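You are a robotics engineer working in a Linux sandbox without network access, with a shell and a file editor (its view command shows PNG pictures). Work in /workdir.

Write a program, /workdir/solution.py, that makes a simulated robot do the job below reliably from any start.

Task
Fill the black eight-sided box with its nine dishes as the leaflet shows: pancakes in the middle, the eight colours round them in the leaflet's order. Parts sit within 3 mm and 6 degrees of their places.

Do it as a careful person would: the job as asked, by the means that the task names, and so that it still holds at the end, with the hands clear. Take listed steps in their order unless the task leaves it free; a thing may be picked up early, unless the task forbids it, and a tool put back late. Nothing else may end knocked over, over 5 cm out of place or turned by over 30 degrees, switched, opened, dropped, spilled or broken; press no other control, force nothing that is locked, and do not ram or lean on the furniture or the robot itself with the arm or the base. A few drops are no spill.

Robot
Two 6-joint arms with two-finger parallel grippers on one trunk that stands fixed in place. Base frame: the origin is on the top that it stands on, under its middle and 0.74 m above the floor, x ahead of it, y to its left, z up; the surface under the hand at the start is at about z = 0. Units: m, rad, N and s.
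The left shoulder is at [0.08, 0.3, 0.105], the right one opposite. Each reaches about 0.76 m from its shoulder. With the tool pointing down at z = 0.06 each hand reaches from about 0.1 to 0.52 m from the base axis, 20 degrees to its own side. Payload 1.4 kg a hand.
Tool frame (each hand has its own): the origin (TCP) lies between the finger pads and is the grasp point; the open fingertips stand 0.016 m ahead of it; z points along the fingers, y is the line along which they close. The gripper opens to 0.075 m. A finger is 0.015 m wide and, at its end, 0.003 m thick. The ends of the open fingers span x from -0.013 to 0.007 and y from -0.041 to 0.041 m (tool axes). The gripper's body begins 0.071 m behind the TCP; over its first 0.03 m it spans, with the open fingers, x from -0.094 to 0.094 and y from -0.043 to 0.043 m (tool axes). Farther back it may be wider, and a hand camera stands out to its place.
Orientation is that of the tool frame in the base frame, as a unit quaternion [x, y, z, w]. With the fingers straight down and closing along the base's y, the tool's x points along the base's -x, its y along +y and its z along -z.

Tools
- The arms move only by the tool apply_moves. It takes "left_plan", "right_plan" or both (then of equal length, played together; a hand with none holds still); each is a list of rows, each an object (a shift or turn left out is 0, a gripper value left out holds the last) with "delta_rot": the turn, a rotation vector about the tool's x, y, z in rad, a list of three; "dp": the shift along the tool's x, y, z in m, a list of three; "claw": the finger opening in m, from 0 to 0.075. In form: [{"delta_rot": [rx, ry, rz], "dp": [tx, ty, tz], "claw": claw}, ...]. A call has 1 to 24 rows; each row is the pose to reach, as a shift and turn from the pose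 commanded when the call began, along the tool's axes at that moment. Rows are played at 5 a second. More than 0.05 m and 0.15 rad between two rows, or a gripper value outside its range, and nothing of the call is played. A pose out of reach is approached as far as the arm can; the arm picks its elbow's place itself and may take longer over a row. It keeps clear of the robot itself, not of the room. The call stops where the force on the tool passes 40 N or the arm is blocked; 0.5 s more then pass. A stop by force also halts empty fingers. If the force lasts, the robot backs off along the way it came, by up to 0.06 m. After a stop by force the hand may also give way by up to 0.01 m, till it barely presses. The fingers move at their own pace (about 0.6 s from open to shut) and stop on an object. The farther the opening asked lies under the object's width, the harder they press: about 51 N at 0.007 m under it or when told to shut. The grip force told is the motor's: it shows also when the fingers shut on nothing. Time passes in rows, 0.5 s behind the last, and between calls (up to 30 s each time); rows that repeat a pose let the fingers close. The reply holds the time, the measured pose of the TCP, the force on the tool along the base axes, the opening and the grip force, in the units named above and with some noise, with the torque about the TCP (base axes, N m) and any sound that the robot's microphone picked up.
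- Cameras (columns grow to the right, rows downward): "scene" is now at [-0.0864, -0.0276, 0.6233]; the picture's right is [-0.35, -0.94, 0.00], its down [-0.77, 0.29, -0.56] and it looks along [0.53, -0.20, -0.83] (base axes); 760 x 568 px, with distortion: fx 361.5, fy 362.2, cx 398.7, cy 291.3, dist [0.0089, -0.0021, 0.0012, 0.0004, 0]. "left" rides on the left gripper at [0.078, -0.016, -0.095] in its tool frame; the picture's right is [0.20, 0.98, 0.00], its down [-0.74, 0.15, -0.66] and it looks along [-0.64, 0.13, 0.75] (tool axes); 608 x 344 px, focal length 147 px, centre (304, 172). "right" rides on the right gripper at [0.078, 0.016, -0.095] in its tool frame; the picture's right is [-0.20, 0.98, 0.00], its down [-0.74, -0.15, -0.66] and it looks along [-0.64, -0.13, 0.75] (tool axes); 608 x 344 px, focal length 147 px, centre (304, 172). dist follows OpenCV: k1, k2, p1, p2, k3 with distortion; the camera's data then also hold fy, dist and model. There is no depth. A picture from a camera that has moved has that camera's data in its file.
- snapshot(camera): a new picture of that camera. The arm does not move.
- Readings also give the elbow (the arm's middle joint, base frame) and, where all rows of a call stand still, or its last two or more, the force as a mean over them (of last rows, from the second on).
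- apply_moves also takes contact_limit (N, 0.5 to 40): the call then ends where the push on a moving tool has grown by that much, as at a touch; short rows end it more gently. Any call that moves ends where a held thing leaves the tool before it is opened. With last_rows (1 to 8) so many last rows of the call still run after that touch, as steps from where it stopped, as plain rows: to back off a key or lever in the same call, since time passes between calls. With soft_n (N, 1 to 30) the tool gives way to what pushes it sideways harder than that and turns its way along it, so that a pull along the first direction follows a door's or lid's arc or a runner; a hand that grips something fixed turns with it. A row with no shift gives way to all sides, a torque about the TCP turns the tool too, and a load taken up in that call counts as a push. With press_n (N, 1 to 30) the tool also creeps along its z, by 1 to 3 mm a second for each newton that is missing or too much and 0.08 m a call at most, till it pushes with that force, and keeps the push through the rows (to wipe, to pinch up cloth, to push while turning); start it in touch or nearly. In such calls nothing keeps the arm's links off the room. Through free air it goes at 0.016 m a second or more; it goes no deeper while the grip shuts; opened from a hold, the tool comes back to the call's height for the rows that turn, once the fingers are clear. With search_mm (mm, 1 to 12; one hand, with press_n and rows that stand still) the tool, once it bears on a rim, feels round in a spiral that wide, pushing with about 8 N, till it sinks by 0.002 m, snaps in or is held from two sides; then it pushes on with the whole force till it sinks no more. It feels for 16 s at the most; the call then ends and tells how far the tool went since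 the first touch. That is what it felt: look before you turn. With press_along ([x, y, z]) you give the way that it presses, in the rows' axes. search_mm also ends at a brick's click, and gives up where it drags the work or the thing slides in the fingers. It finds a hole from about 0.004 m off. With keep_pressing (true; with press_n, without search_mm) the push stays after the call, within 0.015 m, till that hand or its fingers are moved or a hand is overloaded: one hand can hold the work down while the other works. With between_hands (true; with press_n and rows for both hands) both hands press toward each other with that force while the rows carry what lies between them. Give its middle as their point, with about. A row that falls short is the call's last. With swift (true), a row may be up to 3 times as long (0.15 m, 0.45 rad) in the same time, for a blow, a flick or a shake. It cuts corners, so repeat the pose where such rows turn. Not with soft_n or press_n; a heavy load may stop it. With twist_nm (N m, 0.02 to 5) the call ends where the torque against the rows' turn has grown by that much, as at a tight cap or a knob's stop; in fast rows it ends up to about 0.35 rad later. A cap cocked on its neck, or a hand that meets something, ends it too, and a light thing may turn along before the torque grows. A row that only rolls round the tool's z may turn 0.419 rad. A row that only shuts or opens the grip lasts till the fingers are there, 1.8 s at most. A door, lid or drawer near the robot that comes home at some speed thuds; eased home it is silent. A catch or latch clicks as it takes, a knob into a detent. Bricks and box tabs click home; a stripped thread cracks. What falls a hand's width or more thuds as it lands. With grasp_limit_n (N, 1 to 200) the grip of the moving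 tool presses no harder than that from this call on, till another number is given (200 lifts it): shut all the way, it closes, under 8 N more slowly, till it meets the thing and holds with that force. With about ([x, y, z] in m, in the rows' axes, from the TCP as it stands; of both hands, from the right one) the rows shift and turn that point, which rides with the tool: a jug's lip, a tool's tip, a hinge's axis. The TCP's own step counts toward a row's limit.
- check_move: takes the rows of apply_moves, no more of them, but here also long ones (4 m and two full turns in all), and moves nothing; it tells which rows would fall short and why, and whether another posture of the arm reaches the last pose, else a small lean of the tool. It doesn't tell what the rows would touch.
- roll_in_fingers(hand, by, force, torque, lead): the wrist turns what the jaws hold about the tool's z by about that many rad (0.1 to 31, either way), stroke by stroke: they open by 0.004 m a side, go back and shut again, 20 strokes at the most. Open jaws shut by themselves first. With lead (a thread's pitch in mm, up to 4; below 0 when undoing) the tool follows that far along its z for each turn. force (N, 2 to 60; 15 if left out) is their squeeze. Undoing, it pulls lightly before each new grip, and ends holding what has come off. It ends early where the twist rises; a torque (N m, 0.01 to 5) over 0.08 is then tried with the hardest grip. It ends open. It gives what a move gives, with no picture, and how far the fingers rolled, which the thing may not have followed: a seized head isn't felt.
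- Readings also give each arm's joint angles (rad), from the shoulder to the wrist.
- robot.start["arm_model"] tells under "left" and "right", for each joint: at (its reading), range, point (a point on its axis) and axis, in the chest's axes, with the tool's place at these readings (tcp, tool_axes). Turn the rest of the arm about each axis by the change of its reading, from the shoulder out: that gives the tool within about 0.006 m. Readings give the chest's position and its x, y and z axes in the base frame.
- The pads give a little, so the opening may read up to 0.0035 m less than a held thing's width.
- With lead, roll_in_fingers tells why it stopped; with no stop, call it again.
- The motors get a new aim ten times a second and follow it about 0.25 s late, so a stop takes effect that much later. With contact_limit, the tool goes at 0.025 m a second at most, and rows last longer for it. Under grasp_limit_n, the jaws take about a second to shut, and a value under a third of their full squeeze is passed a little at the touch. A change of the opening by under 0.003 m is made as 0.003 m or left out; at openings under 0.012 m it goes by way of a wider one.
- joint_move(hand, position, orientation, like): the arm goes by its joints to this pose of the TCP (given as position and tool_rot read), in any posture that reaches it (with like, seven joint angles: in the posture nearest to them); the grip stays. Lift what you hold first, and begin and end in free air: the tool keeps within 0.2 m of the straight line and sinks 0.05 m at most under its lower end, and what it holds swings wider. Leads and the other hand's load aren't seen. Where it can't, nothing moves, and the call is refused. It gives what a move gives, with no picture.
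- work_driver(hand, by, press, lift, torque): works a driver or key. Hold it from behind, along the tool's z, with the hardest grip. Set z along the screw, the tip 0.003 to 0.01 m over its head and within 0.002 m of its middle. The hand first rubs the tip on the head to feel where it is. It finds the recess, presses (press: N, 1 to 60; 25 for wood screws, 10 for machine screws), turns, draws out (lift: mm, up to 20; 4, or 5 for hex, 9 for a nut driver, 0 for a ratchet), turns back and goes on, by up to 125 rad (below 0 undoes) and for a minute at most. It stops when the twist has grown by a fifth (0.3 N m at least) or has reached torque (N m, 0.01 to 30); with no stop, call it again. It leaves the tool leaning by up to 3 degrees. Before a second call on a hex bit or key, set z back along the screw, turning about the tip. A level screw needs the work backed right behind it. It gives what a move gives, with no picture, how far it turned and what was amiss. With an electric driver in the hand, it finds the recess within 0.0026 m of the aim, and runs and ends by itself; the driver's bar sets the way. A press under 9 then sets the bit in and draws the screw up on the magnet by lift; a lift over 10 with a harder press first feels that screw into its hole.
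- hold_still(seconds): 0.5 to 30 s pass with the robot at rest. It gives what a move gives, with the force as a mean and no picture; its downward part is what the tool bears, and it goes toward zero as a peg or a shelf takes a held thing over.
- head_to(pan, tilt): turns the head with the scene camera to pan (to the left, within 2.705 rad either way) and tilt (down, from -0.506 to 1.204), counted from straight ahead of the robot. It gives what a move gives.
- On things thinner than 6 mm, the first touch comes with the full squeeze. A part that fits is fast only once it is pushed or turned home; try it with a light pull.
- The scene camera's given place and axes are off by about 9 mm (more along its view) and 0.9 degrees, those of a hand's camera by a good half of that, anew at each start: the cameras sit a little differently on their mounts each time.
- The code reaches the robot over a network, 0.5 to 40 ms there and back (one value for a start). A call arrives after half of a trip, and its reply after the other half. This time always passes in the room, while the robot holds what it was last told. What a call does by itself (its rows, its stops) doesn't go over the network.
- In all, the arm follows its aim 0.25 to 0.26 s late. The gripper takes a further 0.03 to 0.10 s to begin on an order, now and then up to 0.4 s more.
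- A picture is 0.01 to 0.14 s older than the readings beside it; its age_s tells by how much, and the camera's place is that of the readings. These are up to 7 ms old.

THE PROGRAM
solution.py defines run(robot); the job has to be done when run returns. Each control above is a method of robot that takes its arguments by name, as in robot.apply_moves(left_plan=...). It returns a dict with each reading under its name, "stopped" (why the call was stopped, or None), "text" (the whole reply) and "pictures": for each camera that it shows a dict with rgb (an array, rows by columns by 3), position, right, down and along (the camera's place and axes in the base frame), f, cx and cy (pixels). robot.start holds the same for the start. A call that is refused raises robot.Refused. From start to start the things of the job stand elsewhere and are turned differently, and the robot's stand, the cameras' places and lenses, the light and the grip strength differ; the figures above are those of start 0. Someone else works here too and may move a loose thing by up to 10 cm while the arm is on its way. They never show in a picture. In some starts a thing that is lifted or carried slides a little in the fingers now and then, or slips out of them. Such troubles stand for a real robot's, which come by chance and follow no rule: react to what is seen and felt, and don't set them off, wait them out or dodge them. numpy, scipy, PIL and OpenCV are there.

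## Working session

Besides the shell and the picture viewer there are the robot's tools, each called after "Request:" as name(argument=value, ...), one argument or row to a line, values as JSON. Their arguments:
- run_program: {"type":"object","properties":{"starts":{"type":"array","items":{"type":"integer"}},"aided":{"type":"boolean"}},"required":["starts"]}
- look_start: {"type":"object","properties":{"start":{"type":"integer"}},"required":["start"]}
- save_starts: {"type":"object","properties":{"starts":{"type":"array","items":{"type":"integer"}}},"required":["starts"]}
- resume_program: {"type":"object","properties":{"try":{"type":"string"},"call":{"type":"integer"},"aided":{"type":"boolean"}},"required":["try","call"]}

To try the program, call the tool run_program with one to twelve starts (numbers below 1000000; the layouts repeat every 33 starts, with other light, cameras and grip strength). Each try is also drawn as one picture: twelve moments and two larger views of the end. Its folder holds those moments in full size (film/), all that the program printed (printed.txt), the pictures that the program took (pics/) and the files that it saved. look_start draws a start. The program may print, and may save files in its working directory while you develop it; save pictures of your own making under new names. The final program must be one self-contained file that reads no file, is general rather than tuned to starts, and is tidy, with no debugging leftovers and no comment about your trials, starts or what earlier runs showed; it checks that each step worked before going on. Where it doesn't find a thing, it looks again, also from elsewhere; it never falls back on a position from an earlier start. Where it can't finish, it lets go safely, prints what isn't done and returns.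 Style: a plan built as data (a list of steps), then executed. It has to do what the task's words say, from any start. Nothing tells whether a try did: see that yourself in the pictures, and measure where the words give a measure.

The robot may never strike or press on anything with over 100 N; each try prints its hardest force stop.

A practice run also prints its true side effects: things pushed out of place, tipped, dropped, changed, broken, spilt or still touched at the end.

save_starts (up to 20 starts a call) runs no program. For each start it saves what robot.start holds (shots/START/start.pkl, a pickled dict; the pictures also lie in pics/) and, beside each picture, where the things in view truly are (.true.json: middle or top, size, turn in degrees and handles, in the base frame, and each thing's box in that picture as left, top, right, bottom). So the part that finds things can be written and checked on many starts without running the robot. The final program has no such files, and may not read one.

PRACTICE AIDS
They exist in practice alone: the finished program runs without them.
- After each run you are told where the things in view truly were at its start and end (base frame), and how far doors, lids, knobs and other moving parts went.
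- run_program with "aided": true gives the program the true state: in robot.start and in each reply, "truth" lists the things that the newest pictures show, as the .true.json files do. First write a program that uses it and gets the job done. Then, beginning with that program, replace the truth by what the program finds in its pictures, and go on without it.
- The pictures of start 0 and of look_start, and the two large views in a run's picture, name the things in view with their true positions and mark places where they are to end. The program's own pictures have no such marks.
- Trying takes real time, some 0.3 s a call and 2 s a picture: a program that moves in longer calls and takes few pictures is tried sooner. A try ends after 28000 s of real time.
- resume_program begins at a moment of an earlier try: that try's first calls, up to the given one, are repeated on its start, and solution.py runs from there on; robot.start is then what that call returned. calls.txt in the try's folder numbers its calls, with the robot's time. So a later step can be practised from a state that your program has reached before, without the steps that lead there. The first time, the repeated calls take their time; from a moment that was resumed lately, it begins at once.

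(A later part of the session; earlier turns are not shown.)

```bash
cd /workdir && ls && wc -l src/* && cat build.sh && cat src/a_*
```

```text
__pycache__
arm0.py
build.sh
edge.py
exp1.py
kin.py
pics
runs
shots
solution.py
src
start0
tmp
  301 src/a_base.py
  402 src/b_vision.py
  381 src/c_world.py
  156 src/d_arm.py
  550 src/e_job.py
  106 src/z_debug.py
   32 src/zz_drop.txt
 1928 total
#!/bin/sh
cd /workdir
if [ "$1" = final ]; then cat src/[a-y]_*.py > solution.py; else cat src/[a-z]_*.py > solution.py; fi
if [ "$1" = drop ]; then cat src/zz_drop.txt >> solution.py; fi
python3 -m py_compile solution.py && wc -l solution.py
"""Fill the eight-sided lacquer box with its nine dishes, as the leaflet shows.

The box, the dishes and the fingers are matched to the pictures as edge models. A Kalman
filter keeps their poses together with the errors of the arms and the cameras. Each dish is held by
its top between two parallel walls and steered into its cell by the hand's camera.
"""
import itertools
import re
from collections import Counter, namedtuple
from contextlib import suppress
from functools import lru_cache, reduce

import cv2
import numpy as np
from scipy.ndimage import binary_fill_holes
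from scipy.spatial import ConvexHull, cKDTree
from scipy.spatial.transform import Rotation
from scipy.special import ndtr

# The leaflet's view from above, clockwise from the far side.
RING = ('carrot', 'cucumber', 'beef', 'egg yolk', 'red cabbage', 'radish', 'red pepper', 'black mushroom')
DISHES = RING + ('pancake',)
HANDS = ('left', 'right')

# Each food's log colour (red, green, blue) against that of its dish's rim: in shade, and in glare.
FOOD_COLOURS = {
    'carrot': ((-0.07, -0.76, -1.47), (0.10, -0.37, -0.72)),
    'cucumber': ((-0.74, -0.55, -1.03), (-0.28, -0.12, -0.53)),
    'beef': ((-0.73, -1.17, -1.33), (-0.42, -0.78, -0.87)),
    'egg yolk': ((0.12, -0.17, -1.61), (0.21, -0.01, -0.67)),
    'red cabbage': ((-0.92, -1.41, -0.81), (-0.52, -0.93, -0.34)),
    'radish': ((-0.09, -0.18, -0.14), (0.41, 0.32, 0.38)),
    'red pepper': ((-0.10, -1.43, -1.48), (0.03, -0.90, -0.84)),
    'black mushroom': ((-1.58, -1.67, -1.63), (-0.70, -0.75, -0.67)),
    'pancake': ((-0.27, -0.43, -0.56), (0.23, 0.08, -0.03)),
}

# Sizes in m.
BOX_OUTER, BOX_INNER, BOX_HUB, BOX_TOP, BOX_FLOOR = 0.095, 0.0872, 0.0294, 0.0283, 0.0097
WEDGE_LENGTH, WEDGE_WIDTH, WEDGE_TOP = 0.0553, 0.0681, 0.0328
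CUP_APOTHEM, CUP_TOP = 0.028, 0.0467
DISH_WALL, DISH_FOOT = 0.0033, 0.003
TRAY_FLOOR, TRAY_RIM, CELL_RADIUS = 0.005, 0.013, 0.0581
FINGERTIP = np.array([0.002, 0.0, 0.016])
OPEN, GRIP_DEPTH, CARRY_HEIGHT = 0.075, 0.0125, 0.061


class Trouble(Exception):
    """A step did not work."""


# ---------------------------------------------------------------- poses

def skew(v):
    return np.array([[0, -v[2], v[1]], [v[2], 0, -v[0]], [-v[1], v[0], 0]], float)


def turn(v):
    angle, K = np.linalg.norm(v) + 1e-12, skew(v)
    return np.eye(3) + np.sin(angle) / angle * K + (1 - np.cos(angle)) / angle ** 2 * K @ K


def pose(R=np.eye(3), p=(0, 0, 0)):
    T = np.eye(4)
    T[:3, :3], T[:3, 3] = R, p
    return T


def flat(x=0.0, y=0.0, z=0.0, yaw=0.0):
    return pose(turn([0, 0, yaw]), [x, y, z])


def inv(T):
    return pose(T[:3, :3].T, -T[:3, :3].T @ T[:3, 3])


def at(T, points):
    return np.asarray(points) @ T[:3, :3].T + T[:3, 3]


def nudge(v):
    return pose(turn(v[3:]), v[:3])


def twist(T):
    return np.r_[T[:3, 3], Rotation.from_matrix(T[:3, :3]).as_rotvec()]


def adjoint(T):
    R = T[:3, :3]
    A = np.zeros((6, 6))
    A[:3, :3], A[:3, 3:], A[3:, 3:] = R, skew(T[:3, 3]) @ R, R
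    return A


def raised(T, by):
    return flat(z=by) @ T


def backed(tool, by):
    return tool @ flat(z=-by)


def yaw_of(T):
    return np.arctan2(T[1, 0], T[0, 0])


def lean_of(T):
    return np.arccos(np.clip(T[2, 2], -1, 1))


def slant_of(T):
    """For a pose in a camera's frame, the angle between its upright and the way to the camera."""
    return np.arccos(-T[:3, 2] @ T[:3, 3] / np.linalg.norm(T[:3, 3]))


def wrap(angle, period=2 * np.pi):
    return (angle + period / 2) % period - period / 2


def spread(shift, lean, yaw=None, height=None):
    """Six sizes of a pose error, from mm and degrees."""
    yaw, height = lean if yaw is None else yaw, shift if height is None else height
    return np.r_[np.array([shift, shift, height]) / 1000, np.radians([lean, lean, yaw])]


# ---------------------------------------------------------------- models

class Shape:
    """Edges cut into short pieces, and convex solids that hide what lies behind them.

    An edge's gain tells how much it counts in a fit; those of gain 1 must be found for it to hold.
    The rim holds points that are all of one colour, and so does the underside.
    """

    def __init__(self, edges, solids, outline=None, top=0.0, period=2 * np.pi, piece=0.004, rim=(), underside=()):
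        ends, gain = [], []
        for a, b, g in edges:
            points = np.linspace(a, b, max(1, round(np.linalg.norm(np.subtract(b, a)) / piece)) + 1)
            ends += list(zip(points[:-1], points[1:]))
            gain += [g] * (len(points) - 1)
        self.ends, self.gain = np.array(ends), np.array(gain, float)
        planes = [np.unique(ConvexHull(s).equations.round(7), axis=0) for s in solids]
        self.planes = np.array([np.resize(p, (max(map(len, planes)), 4)) for p in planes])
        corners = np.vstack(solids)
        self.middle = (corners.min(0) + corners.max(0)) / 2
        self.radius = np.linalg.norm(corners - self.middle, axis=1).max()
        self.outline, self.top, self.period, self.rim = outline, top, period, np.array(rim)
        self.plain = np.reshape([*rim, *underside], (-1, 3))
        self.skin = np.vstack([self.ends[:, 0], self.middle])

    def bottom(self, T):
        """The height of the lowest corner at this pose."""
        return at(T, prism(self.outline, 0, self.top))[:, 2].min()

    def hides(self, T, points):
        """Which points lie behind this shape at the pose T, all in the camera's frame."""
        middle = at(T, self.middle)
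        along = points @ middle / np.linalg.norm(points, axis=1)
        near = np.nonzero(middle @ middle - along ** 2 < self.radius ** 2)[0]
        normals = self.planes[..., :3].transpose(1, 0, 2)
        start = (normals @ inv(T)[:3, 3] + self.planes[..., 3].T + 1e-4)[..., None]
        rate = normals @ (points[near] @ T[:3, :3]).T + 1e-12
        enter = np.where(rate < 0, -start / rate, 0).max(0)
        leave = np.where(rate > 0, -start / rate, 1).min(0)
        hidden = np.zeros(len(points), bool)
        hidden[near] = (enter < np.minimum(leave, 1)).any(0)
        return hidden


def octagon(apothem):
    angles = np.radians(22.5 + 45 * np.arange(8))
    return apothem / np.cos(np.pi / 8) * np.c_[np.cos(angles), np.sin(angles)]


def wedge(inset=0.0):
    """A side dish's outline; x points to its long wall."""
    x, slope = WEDGE_LENGTH / 2 - inset, np.tan(np.pi / 8)
    wide = WEDGE_WIDTH / 2 - inset * (slope + 1 / np.cos(np.pi / 8))
    slim = wide - 2 * x * slope
    return np.array([[x, -wide], [x, wide], [-x, slim], [-x, -slim]])


def oblong(length, width):
    return np.array([[1, -1], [1, 1], [-1, 1], [-1, -1]]) * [length / 2, width / 2]


def level(outline, z):
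    return np.c_[outline, np.full(len(outline), z)]


def prism(outline, low, high):
    return np.vstack([level(outline, low), level(outline, high)])


def loop(outline, z, gain):
    corners = level(outline, z)
    return [(a, b, gain) for a, b in zip(corners, np.roll(corners, -1, 0))]


def vessel(outer, inner, foot, floor, top):
    sides = zip(outer, np.roll(outer, -1, 0), np.roll(inner, -1, 0), inner)
    return [prism(np.array(side), foot, top) for side in sides] + [prism(outer, foot, floor)]


def dish_shape(outer, inner, food, top, period):
    edges = loop(outer, top, 1) + loop(inner, top, 1) + loop(outer, DISH_FOOT, 0.9) + loop(inner, food, 0)
    edges += [(a, b, 0.5) for a, b in zip(level(outer, DISH_FOOT), level(outer, top))]
    rim = [np.linspace(a, b, round(np.linalg.norm(b - a) / 0.003), False) for a, b, _ in loop((outer + inner) / 2, top, 0)]
    underside = np.vstack([level(share * inner, DISH_FOOT) for share in (0.2, 0.45, 0.7, 0.95)])
    solids = vessel(outer, inner, DISH_FOOT, food, top)
    return Shape(edges, solids, outer, top, period, rim=np.vstack(rim), underside=underside)


def box_shape():
    outer, inner, rib = octagon(BOX_OUTER), octagon(BOX_INNER), BOX_FLOOR + 0.0004
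    edges = loop(outer, BOX_TOP, 1) + loop(outer, 0, 0.7) + loop(inner, BOX_TOP, 0.4) + loop(inner, BOX_FLOOR, 0.2)
    for side in (-0.00075, 0.00075):
        edges += loop(octagon(BOX_HUB + side), rib, 0.15)
        for a, b in zip(octagon(BOX_HUB), inner):
            aside = side * np.array([-a[1], a[0]]) / np.linalg.norm(a)
            edges.append((np.r_[a + aside, rib], np.r_[b + aside, rib], 0.15))
    return Shape(edges, vessel(outer, inner, 0, BOX_FLOOR, BOX_TOP), outer, BOX_TOP, np.pi / 4, 0.005)


@lru_cache(maxsize=None)
def hand_shape(width):
    """Both fingers at this opening, and the gripper's body, in the tool's frame."""
    corners = dict(tip=(7.0, 0, 16), toe=(-3.4, 0, 16), far=(-20.4, 0.8, -0.5), farther=(-51.5, 2.6, -37),
                   root=(8.2, 3.5, -60.9), nail=(7.0, 2.9, 16), knee=(7.3, 7.6, -11), heel=(7.5, 25.1, -53.1),
                   waist=(7.4, 1.3, -11), flank=(-29.4, 1.4, -11), toe_back=(-3.4, 2, 16), flank_back=(-29.4, 3.4, -11),
                   root_back=(7.6, 25.1, -60.9), rear=(-65, 3.5, -60.9), rear_back=(-65, 12, -60.9))
    lines = ('tip toe', 'toe far', 'far farther', 'tip root', 'tip nail', 'nail knee', 'knee heel')
    parts = ('tip toe far nail knee waist flank toe_back flank_back',
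             'knee waist flank flank_back farther heel root root_back rear rear_back')
    edges, solids = [], [prism(oblong(0.1, 0.15) - [0.042, 0], -0.2, -0.061)]
    for side in (1, -1):
        place = {name: (np.array(p) / 1000 + [0, width / 2, 0]) * [1, side, 1] for name, p in corners.items()}
        edges += [(place[a], place[b], 0.5 if b == 'root' else 1) for a, b in map(str.split, lines)]
        solids += [np.array([place[name] for name in part.split()]) for part in parts]
    return Shape(edges, solids, piece=0.003)


@lru_cache(maxsize=None)
def hand_skin(width):
    """Points on the backs of both fingers and under the gripper's body, in the tool's frame."""
    rise, share = np.mgrid[0:0.08:0.003, 0:1:10j].reshape(2, -1)
    thick = 0.003 + np.maximum(0.18 * rise, 0.42 * rise - 0.0065)
    finger = np.c_[0.0075 - share * (0.011 + rise), width / 2 + thick, FINGERTIP[2] - rise]
    body = level(np.mgrid[-0.094:0.11:21j, -0.07:0.07:15j].reshape(2, -1).T, -0.071)
    return np.vstack([finger, finger * [1, -1, 1], body])


def arm_shape(joints):
    """Blocks round an arm's links, from the places of its joints."""
    cube = prism(oblong(0.085, 0.085), -0.0425, 0.0425)
    return Shape([(joints[0], joints[0] + 0.001, 0)], [np.vstack([a + cube, b + cube]) for a, b in zip(joints, joints[1:])])


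BOX = box_shape()
WEDGE = dish_shape(wedge(), wedge(DISH_WALL), 0.024, WEDGE_TOP, 2 * np.pi)
CUP = dish_shape(octagon(CUP_APOTHEM), octagon(CUP_APOTHEM - DISH_WALL), 0.035, CUP_TOP, np.pi / 4)
CELLS = [flat(z=BOX_FLOOR, yaw=k * BOX.period) @ flat(CELL_RADIUS) for k in range(8)]
SHAPES = {'box': BOX, 'pancake': CUP, **dict.fromkeys(RING, WEDGE)}


def normals_of(outline):
    run = np.roll(outline, -1, 0) - outline
    return run @ [[0, -1], [1, 0]] / (np.linalg.norm(run, axis=1)[:, None] + 1e-12)


def outside(outline, points):
    """How far points lie outside a convex outline; below zero inside it."""
    normals = normals_of(outline)
    return (points @ normals.T - (normals * outline).sum(1)).max(-1)


def footprint(outline, T, z=0.0):
    return at(T, level(outline, z))[:, :2]


def intrusion(points, bodies, room=0.0):
    """How deep points reach into dishes or the box's wall (shape, pose), each made wider by this room."""
    depths = [0.0]
    for shape, T in bodies:
        local = at(inv(T), points)
        local = local[(local[:, 2] < shape.top) & (np.hypot(*local[:, :2].T) < shape.radius + 0.01)]
        inside = [room - outside(shape.outline, local[:, :2]), shape.top - local[:, 2], local[:, 2] + 0.01]
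        if shape is BOX:
            inside.append(room + outside(octagon(BOX_INNER), local[:, :2]))
        depths.append(np.min(inside, axis=0).max(initial=0))
    return max(depths)


def gap(a, b, shifts=np.zeros(2)):
    """The room between two convex outlines, for each shift of the first; below zero where they overlap."""
    normals = np.vstack([normals_of(a), normals_of(b)])
    first, second, moved = a @ normals.T, b @ normals.T, shifts @ normals.T
    return np.maximum(second.min(0) - first.max(0) - moved, first.min(0) - second.max(0) + moved).max(-1)
```

```bash
cd /workdir && cat src/b_*
```

```text
# ---------------------------------------------------------------- pictures

# What a fit's quality loses per squared standard deviation from the guess.
STRAY_COST = 0.003
# The qualities at which a fit bears out an expectation, stands on its own, and leaves no doubt.
FOUND, SURE, CLEAR = 0.46, 0.56, 0.7


class View:
    """One picture and its lens."""

    def __init__(self, picture):
        self.rgb = cv2.GaussianBlur(np.asarray(picture['rgb'], np.float32), (0, 0), 0.5)
        self.focal = np.array([picture['f'], picture.get('fy', picture['f'])])
        self.centre = np.array([picture['cx'], picture['cy']]) - 0.5
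        self.dist = np.array(picture.get('dist', np.zeros(5)), float)
        axes = np.array([picture['right'], picture['down'], picture['along']]).T
        self.told = pose(Rotation.from_matrix(axes).as_matrix(), picture['position'])
        grey = self.rgb.mean(-1)
        sharp, soft = (np.hypot(*np.gradient(g)) for g in (grey, cv2.GaussianBlur(grey, (0, 0), 1.5)))
        crest = sharp >= np.minimum(cv2.dilate(sharp, np.ones((1, 3))), cv2.dilate(sharp, np.ones((3, 1))))
        crest &= soft > np.percentile(soft, 96)
        self.blur = 1.42 / np.sqrt(np.clip(np.median(sharp[crest] / soft[crest]), 1.65, 2.35) ** 2 - 1)

    def project(self, points):
        x, y = np.moveaxis(points[..., :2] / np.maximum(points[..., 2:], 1e-3), -1, 0)
        k1, k2, p1, p2, k3 = self.dist
        r = np.minimum(x * x + y * y, 4)
        scale = 1 + r * (k1 + r * (k2 + r * k3))
        u = x * scale + 2 * p1 * x * y + p2 * (r + 2 * x * x)
        v = y * scale + 2 * p2 * x * y + p1 * (r + 2 * y * y)
        return np.stack([u, v], -1) * self.focal + self.centre

    def shows(self, points):
        uv = self.project(points)
        return ((uv > 4) & (uv < np.array(self.rgb.shape[1::-1]) - 5)).all(-1) & (points[..., 2] > 0.03)

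    def visible(self, points, bodies):
        points = points[self.shows(points)]
        for shape, T in bodies:
            points = points[~shape.hides(T, points)] if len(points) else points
        return points

    def colours(self, uv):
        where = uv.reshape(len(uv), -1, 2).astype(np.float32)
        rgb = cv2.remap(self.rgb, where, None, cv2.INTER_LINEAR, borderMode=cv2.BORDER_REPLICATE)
        return rgb.reshape(uv.shape[:-1] + (3,))


class Edges:
    """The visible edge pieces of the first of some bodies (shape, pose in the camera's frame).

    A short cut across a piece is explained as blurred steps of unknown height, one for each model
    edge that it meets. So thin rims and close neighbours do not pull an edge aside. Edges nearer
    than the picture's blur count as one.
    """
    STEP, HALF = 0.75, 6

    def __init__(self, view, bodies):
        self.view, self.pose = view, bodies[0][1]
        self.plain = view.project(view.visible(at(self.pose, bodies[0][0].plain), bodies))
        ends = np.vstack([at(T, shape.ends) for shape, T in bodies])
        gain = np.zeros(len(ends))
        gain[:len(bodies[0][0].gain)] = bodies[0][0].gain
        points = ends.mean(1)
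        uv = view.project(points)
        own = uv[gain > 0]
        keep = np.nonzero(view.shows(points) & ((uv > own.min(0) - 9) & (uv < own.max(0) + 9)).all(1))[0]
        for shape, T in bodies:
            keep = keep[~shape.hides(T, points[keep])]
        uv, gain = view.project(ends[keep]), gain[keep]
        middle, run = uv.mean(1), uv[:, 1] - uv[:, 0]
        size = np.linalg.norm(run, axis=1) + 1e-9
        tangent = run / size[:, None]
        used = (gain > 0) & (size > 0.7)
        self.points, self.gain, self.size = points[keep][used], gain[used], size[used]
        self.length = self.size[self.gain == 1].sum()
        if used.sum() < 28:
            self.length = 0.0
            return
        self.middle, self.normal = middle[used], tangent[used] @ [[0, 1], [-1, 0]]
        self.taps = run[used][:, None] * np.array([-0.33, 0, 0.33])[:, None]

        near = cKDTree(middle).query(self.middle, k=28)[1]
        offsets = uv[near] - self.middle[:, None, None]
        a, b = ((offsets * axis[:, None, None]).sum(-1) for axis in (tangent[used], self.normal))
        meets = a[..., 0] * a[..., 1] < 0
        where = b[..., 0] + (b[..., 1] - b[..., 0]) * a[..., 0] / np.where(meets, a[..., 0] - a[..., 1], 1)
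        where = np.where(meets & (np.abs(where) < 6), where, 99)
        where[:, 1:][np.abs(where[:, 1:]) < 0.95 * view.blur] = 99
        first = np.argsort(np.abs(where), axis=1)[:, :5]
        near, where = np.take_along_axis(near, first, 1), np.take_along_axis(where, first, 1)
        slant = np.maximum(np.abs((tangent[near] * tangent[used][:, None]).sum(-1)), 0.3)
        x = (self.across()[:, None] - where[:, None]) * slant[:, None] / view.blur
        self.steps = self.window(ndtr(x))
        moving = (gain[near] > 0) & (slant > 0.9)
        self.slopes = self.window(np.exp(-x * x / 2) / (np.sqrt(2 * np.pi) * view.blur) * moving[:, None])
        back = self.steps.transpose(0, 2, 1)
        inverse = np.linalg.inv(back @ self.steps + 0.01 * np.eye(5))
        self.heights, self.apart = inverse @ back, 1 / inverse[:, 0, 0]
        self.weight = self.gain * np.minimum(self.size / 4, 1)

    def window(self, cuts):
        """Cuts without their mean, fading towards their ends."""
        fade = np.exp(-(self.across() / 5) ** 2)[:, None]
        return (cuts - (cuts * fade).sum(-2, keepdims=True) / fade.sum()) * np.sqrt(fade)

    def across(self, extra=0):
        return self.STEP * np.arange(-self.HALF - extra, self.HALF + extra + 1)

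    def cuts(self, extra=0):
        line = self.across(extra)[:, None, None] * self.normal[:, None, None]
        return self.view.colours(self.middle[:, None, None] + self.taps[:, None] + line).mean(2)

    def rates(self):
        """Pixels across each piece per shift and turn of the body, in the body's axes."""
        P, n = self.points, self.normal * self.view.focal
        push = np.c_[n, -(n * P[:, :2]).sum(1) / P[:, 2]] / P[:, 2:] @ self.pose[:3, :3]
        return np.c_[push, np.cross(at(inv(self.pose), P), push)]

    def matches(self, reach):
        """How clearly each piece shows a step of its own, from 0 to 1, when it is slid across its edge."""
        y = np.lib.stride_tricks.sliding_window_view(self.cuts(int(reach / self.STEP)), 2 * self.HALF + 1, axis=1)
        y = self.window(y.transpose(0, 3, 1, 2).reshape(len(y), y.shape[-1], -1))
        height = self.heights @ y
        own, rest = self.apart[:, None] * height[:, 0] ** 2, ((y - self.steps @ height) ** 2).sum(1)
        own, rest = (power.reshape(len(y), -1, 3).sum(-1) for power in (own, rest))
        return own / (own + 200 + 2 * rest)

    def patchiness(self):
        """How far the plain parts are from being of one colour."""
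        if len(self.plain) < 8:
            return 0.0
        light = np.log(self.view.colours(self.plain) + 15)
        light -= np.median(light, axis=0)
        return np.minimum(np.linalg.norm(light - 0.8 * light.mean(-1, keepdims=True), axis=-1), 0.6).mean()

    def modes(self, root, off, draws, scale=1.0):
        """Distinct steps of the pose that lay the pieces on edges, the best first.

        The pose may differ from its guess by root times a vector of about unit size, and now does by off.
        Steps are drawn at that scale, and each is moved on by pulling every piece to the clearest match near it.
        """
        A = self.rates() @ root
        match = self.matches(min(30.0, 3 * scale * np.sqrt((A * A).sum(1).max()) + 1.6))
        pieces, places = np.arange(len(A)), np.arange(match.shape[1])
        pairs = (A[:, :, None] * A[:, None]).reshape(len(A), -1)
        z = scale * np.random.default_rng(0).standard_normal((draws, 6)) * np.linspace(0, 1, draws)[:, None] ** 0.3

        def index():
            return np.clip(np.round(z @ A.T / self.STEP).astype(int) + len(places) // 2, 0, len(places) - 1)

        for reach in (4, 2.5, 1.5) if draws > 1 else (2, 1.2):
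            near = np.clip(places[:, None] + np.arange(-5, 6), 0, len(places) - 1)
            pull = match[:, near] * np.exp(-(self.STEP * (near - places[:, None]) / reach) ** 2)
            aims = self.STEP * (near[places, pull.argmax(-1)] - len(places) // 2)
            pull = pull.max(-1) * self.weight[:, None]
            for _ in range(3):
                aim, weight = aims[pieces, index()], pull[pieces, index()]
                z = np.linalg.solve((weight @ pairs).reshape(-1, 6, 6) + np.eye(6), ((weight * aim) @ A - off)[..., None])[..., 0]
        score = np.average(match[pieces, index()], 1, self.weight) - STRAY_COST * ((z + off) ** 2).sum(1)
        while score.max() > 0:
            best = z[score.argmax()]
            yield root @ best
            score[np.abs((z - best) @ A.T).max(1) < 1.5] = 0

    def fine(self):
        """Shifts to a fraction of a pixel, and their weights."""
        y = self.window(self.cuts())
        height = self.heights @ y
        rest = y - self.steps @ height
        change = -self.slopes @ height
        change -= self.steps @ (self.heights @ change)
        power = (change * change).sum((1, 2)) + 1e-6
        shifts = np.clip((change * rest).sum((1, 2)) / power, -1.5, 1.5)
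        noise = 4 + ((rest - change * shifts[:, None, None]) ** 2).sum(2).mean(1)
        return shifts, 0.25 * self.weight / (0.15 ** 2 + 2 * noise / power)

    def quality(self):
        return np.average(self.matches(0)[:, 0], weights=self.weight) - 0.5 * self.patchiness()


Fit = namedtuple('Fit', 'pose rest information quality length')
Shot = namedtuple('Shot', 'view camera bodies')


def fit(view, shape, guess, doubt, others=(), riders=(), tries=1, rounds=0):
    """Fit a shape's pose in the camera's frame within the doubt (a covariance) about the guess.

    So many of the likeliest steps from the guess are tried. Further rounds begin from other poses.
    """
    def beside(other, T):
        a, b = at(guess, shape.middle), at(T, other.middle)
        da, db = np.linalg.norm(a), np.linalg.norm(b)
        widths = np.arcsin(np.minimum([shape.radius / da, other.radius / db], 1)).sum()
        return np.arccos(np.clip(a @ b / da / db, -1, 1)) < widths + 0.05

    def edges_at(T):
        return Edges(view, [(shape, T)] + others + [(s, T @ own) for s, own in riders])

    def refined(T):
        for stage in range(4):
            edges, off = edges_at(T), twist(inv(guess) @ T)
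            if edges.length < 25:
                return Fit(T, None, None, 0.0, 0.0)
            if stage == 0:
                T = T @ nudge(next(edges.modes(root, np.linalg.solve(root, off), 1), np.zeros(6)))
                continue
            J, (shifts, weights), step = edges.rates(), edges.fine(), np.zeros(6)
            for _ in range(5):
                trusted = weights / (1 + ((shifts - J @ step) / 0.4) ** 2)
                information, pull = (J.T * trusted) @ J, J.T @ (trusted * shifts)
                step = np.linalg.solve(information + prior, pull - prior @ off)
            T = T @ nudge(step)
        information += np.diag(spread(100, 60) ** -2.0)
        quality = edges.quality() - STRAY_COST * off @ prior @ off
        return Fit(T, np.linalg.solve(information, pull) - step, information, quality, edges.length)

    def best_near(T, scale):
        edges, off = edges_at(T), np.linalg.solve(root, twist(inv(guess) @ T))
        steps = itertools.islice(edges.modes(root, off, 200, scale), tries) if edges.length >= 25 else ()
        return best_of([refined(T @ nudge(step)) for step in steps], T)

    others, prior, root = [body for body in others if beside(*body)], np.linalg.inv(doubt), np.linalg.cholesky(doubt)
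    found, random = best_near(guess, 1.0), np.random.default_rng(0)
    for _ in range(rounds):
        if found.quality < CLEAR:
            found = best_of([found, best_near(found.pose, 0.4)])
        if found.quality < CLEAR:
            other = best_near(guess @ nudge(0.65 * root @ random.standard_normal(6)), 0.5)
            found = best_of([found, other, best_near(other.pose, 0.4)])
    return found


def slackened(found):
    """A fit that counts for less, because poses near it may look as good."""
    return found._replace(information=np.linalg.inv(np.linalg.inv(found.information) + np.diag(spread(1.5, 2) ** 2)))


def best_of(fits, T=None):
    return max(fits, key=lambda found: found.quality, default=Fit(T, None, None, 0.0, 0.0))


@lru_cache(maxsize=None)
def stencils(shape, cell):
    """Pairs of filters that answer to a dish's rim, or to the box's dark outline, by their turn."""
    size = int(shape.radius / cell) + 4
    grid, pairs = cell * np.moveaxis(np.mgrid[-size:size + 1, -size:size + 1], 0, -1), {}
    for yaw in np.arange(0, shape.period, 0.05 if shape is BOX else 0.13):
        distance = outside(footprint(shape.outline, flat(yaw=yaw)), grid) / cell
        nx, ny = np.gradient(distance)
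        band = np.exp(-((distance + (0 if shape is BOX else 0.8)) / 1.5) ** 2)
        pairs[yaw] = [band * part / band.sum() for part in ((nx, ny) if shape is BOX else (nx * nx - ny * ny, 2 * nx * ny))]
    return pairs


def sightings(view, camera, shape, ground, span, most, blind=None):
    """Scores and poses at which a picture has edges like those of a shape that stands on a plane.

    The plane is given by a pose, and the picture is redrawn as from above it, so far to each side.
    Blind pixels do not count.
    """
    cell, height = (0.004, shape.top / 2) if shape is BOX else (0.002, shape.top)
    x, y = np.mgrid[-span[0]:span[0]:cell, -span[1]:span[1]:cell]
    points = at(inv(camera) @ ground, np.dstack([x, y, np.full_like(x, height)]))
    shown = view.shows(points) & (np.linalg.norm(points, axis=-1) < 0.0032 * view.focal[0])
    if blind is not None:
        shown &= cv2.remap(blind, view.project(points).astype(np.float32), None, cv2.INTER_NEAREST) == 0
    if not shown.any():
        return []
    light = np.log(view.colours(view.project(points)) + 12)
    if shape is BOX:
        green = light[..., 1]
        features = [shown * g for g in np.gradient(5 * np.clip(green - np.percentile(green[shown], 65), -0.9, -0.3))]
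    else:
        gx, gy = np.gradient(light, axis=(0, 1))
        moments = np.dstack([m.sum(-1) * shown for m in (gx * gx - gy * gy, 2 * gx * gy, gx * gx + gy * gy)])
        straight, diagonal, power = cv2.split(cv2.GaussianBlur(moments, (0, 0), 0.6))
        features = [straight / (power + 0.005), diagonal / (power + 0.005)]
    best, yaws, found = np.zeros(x.shape), np.zeros(x.shape), []
    for yaw, pair in stencils(shape, cell).items():
        score = sum(cv2.filter2D(feature, -1, stencil) for feature, stencil in zip(features, pair))
        yaws[score > best] = yaw
        best = np.maximum(best, score)
    while len(found) < most and best.max() > 0.12:
        i = np.unravel_index(best.argmax(), best.shape)
        found.append((best[i], ground @ flat(x[i], y[i], 0, yaws[i])))
        best[np.hypot(x - x[i], y - y[i]) < 0.3 * shape.radius] = 0
    return found


def table_sightings(view, camera, shape):
    ground = flat(0.32, -0.19, 0.0 if shape is BOX else TRAY_FLOOR)
    return [T for _, T in sightings(view, camera, shape, ground, (0.3, 0.59), 16 if shape is WEDGE else 3)]


def perched_sightings(shot, shape, place):
    """Scores and poses near a place for an unknown dish that shows its rim and may rest on other things."""
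    view, camera, bodies = shot
    blind = np.zeros(view.rgb.shape[:2], np.uint8)
    for other, T in bodies:
        ends = at(T, other.ends[other.gain == 1])
        cv2.polylines(blind, view.project(ends[view.shows(ends).all(1)]).round().astype(np.int32), False, 1, 4)
    place = np.r_[place, 0.05]
    ray = (place - camera[:3, 3]) / np.linalg.norm(place - camera[:3, 3])
    for lean, ways in ((0, 1), (22, 6), (44, 10)):
        for bearing in np.linspace(0, 2 * np.pi, ways, endpoint=False):
            R = turn([0, 0, bearing]) @ turn([0, np.radians(lean), 0])
            for farther in (-0.045, -0.022, 0.0, 0.025) if R[:, 2] @ ray < -0.5 else ():
                ground = pose(R, place + farther * ray) @ flat(z=-shape.top)
                yield from sightings(view, camera, shape, ground, (0.1, 0.1), 2, blind)


def glaze(shot, points):
    """Whether a picture has an unknown dish's pale glaze at these points: 1, 0, or 0.4 where it cannot tell."""
    view, camera, bodies = shot
    red, green, _ = cv2.split(view.rgb)
    pale = binary_fill_holes((green > 0.95 * red) & (green > 45))
    rays = level((np.indices(red.shape)[::-1].reshape(2, -1).T - view.centre) / view.focal, 1.0)
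    answer = pale.astype(np.float32)
    for shape, T in bodies:
        answer[shape.hides(T, rays).reshape(red.shape) & ~(pale & (shape is BOX))] = 0.4
    uv = view.project(at(inv(camera), points)).astype(np.float32).reshape(len(points), -1, 2)
    return cv2.remap(answer, uv, None, cv2.INTER_LINEAR, borderValue=0.4).reshape(points.shape[:-1])


def tipped_sightings(shots, shape, place):
    """Scores and poses near a place at which a dish tipped on the table would fill the glaze in all pictures."""
    cell, reach, margin = 0.004, 25, 12
    steps = np.arange(-reach - margin, reach + margin + 1)
    voxels = cell * np.stack(np.meshgrid(steps, steps, np.arange(22), indexing='ij'), -1) + [*place, 0]
    filled = np.mean([glaze(shot, voxels) for shot in shots], axis=0)
    windows = np.lib.stride_tricks.sliding_window_view(filled, (2 * reach + 1, 2 * reach + 1), (0, 1))
    points = 0.92 * (shape.skin[::2] - shape.middle) + shape.middle
    hinges, yaws = np.arange(0, shape.period, np.pi / 8), np.arange(0, 2 * np.pi, np.pi / 12)
    for lean, hinge, yaw in itertools.product(np.radians([50, 70, 90]), hinges, yaws):
        T = flat(yaw=yaw) @ pose(turn([lean, 0, 0])) @ flat(yaw=hinge) @ flat(*-shape.middle)
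        T = raised(T, 0.001 - shape.bottom(T))
        i, j, k = np.round(at(T, points) / cell).astype(int).T
        score = windows[i + margin, j + margin, k].mean(0)
        i, j = np.unravel_index(score.argmax(), score.shape)
        yield score[i, j], flat(*voxels[i + margin, j + margin, 0]) @ T


def consensus(shots, shape, T):
    """The pose near this one on which the pictures agree, and the mean quality of their fits.

    Each picture counts for little along its line of sight.
    """
    for sizes in (spread(5, 9), spread(2.5, 4), spread(1.5, 2)):
        weight, pull, qualities = 0, 0, []
        for view, camera, bodies in shots:
            found = fit(view, shape, inv(camera) @ T, np.diag(sizes ** 2), bodies, tries=2)
            if found.length:
                along = np.r_[0.1 * inv(found.pose)[:3, 3], 0, 0, 0]
                information = np.linalg.inv(np.linalg.inv(slackened(found).information) + np.outer(along, along))
                information *= np.exp(5 * found.quality)
                weight, pull = weight + information, pull + information @ twist(inv(T) @ camera @ found.pose)
                qualities.append(found.quality)
        if not qualities or np.mean(qualities) < FOUND:
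            return T, 0.0
        T = T @ nudge(np.linalg.solve(weight, pull))
    return T, np.mean(qualities)


def lookalikes(shape, T):
    """The poses at which a shape has nearly the same outline: a wedge is almost a triangle."""
    angles = np.radians([0, 112.5, -112.5] if shape is WEDGE else [0])
    return [T @ flat(0.0045, yaw=angle) @ flat(-0.0045) for angle in angles]


def food_misses(view, shape, T, others):
    """How unlike each dish's colours are those at this pose in the camera's frame; None if they are hidden."""
    grid = np.mgrid[-0.03:0.03:0.002, -0.03:0.03:0.002].reshape(2, -1).T
    colours = []
    for points in (level(grid[outside(shape.outline, grid) < -0.007], shape.top - 0.008), shape.rim):
        shown = view.visible(at(T, points), [(shape, T), *others])
        if len(shown) < 0.5 * len(points):
            return None
        colours.append(np.log(np.median(view.colours(view.project(shown)), axis=0) + 8))
    food, rim = colours
    misses = dict.fromkeys(DISHES, 1.0)
    for name in DISHES:
        if SHAPES[name] is shape and rim[1] - rim[0] > -0.05:
            tones = np.linspace(*FOOD_COLOURS[name], 20) - (food - rim)
            misses[name] = np.linalg.norm(tones - 0.65 * tones.mean(1, keepdims=True), axis=1).min()
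    return misses


def identify(view, shape, T, others):
    """Like food_misses, but None unless the dish is seen whole and from its open side."""
    whole = view.shows(at(T, shape.rim)).all() and slant_of(T) < 1.1
    if whole and Edges(view, [(shape, T), *others]).length > 0.75 * Edges(view, [(shape, T)]).length:
        return food_misses(view, shape, T, others)
    return None


def may_be(name, misses, margin):
    """Whether a dish's colours are like this one's, and within a margin of the likest."""
    return misses[name] < min(0.3, min(misses.values())) + margin
```

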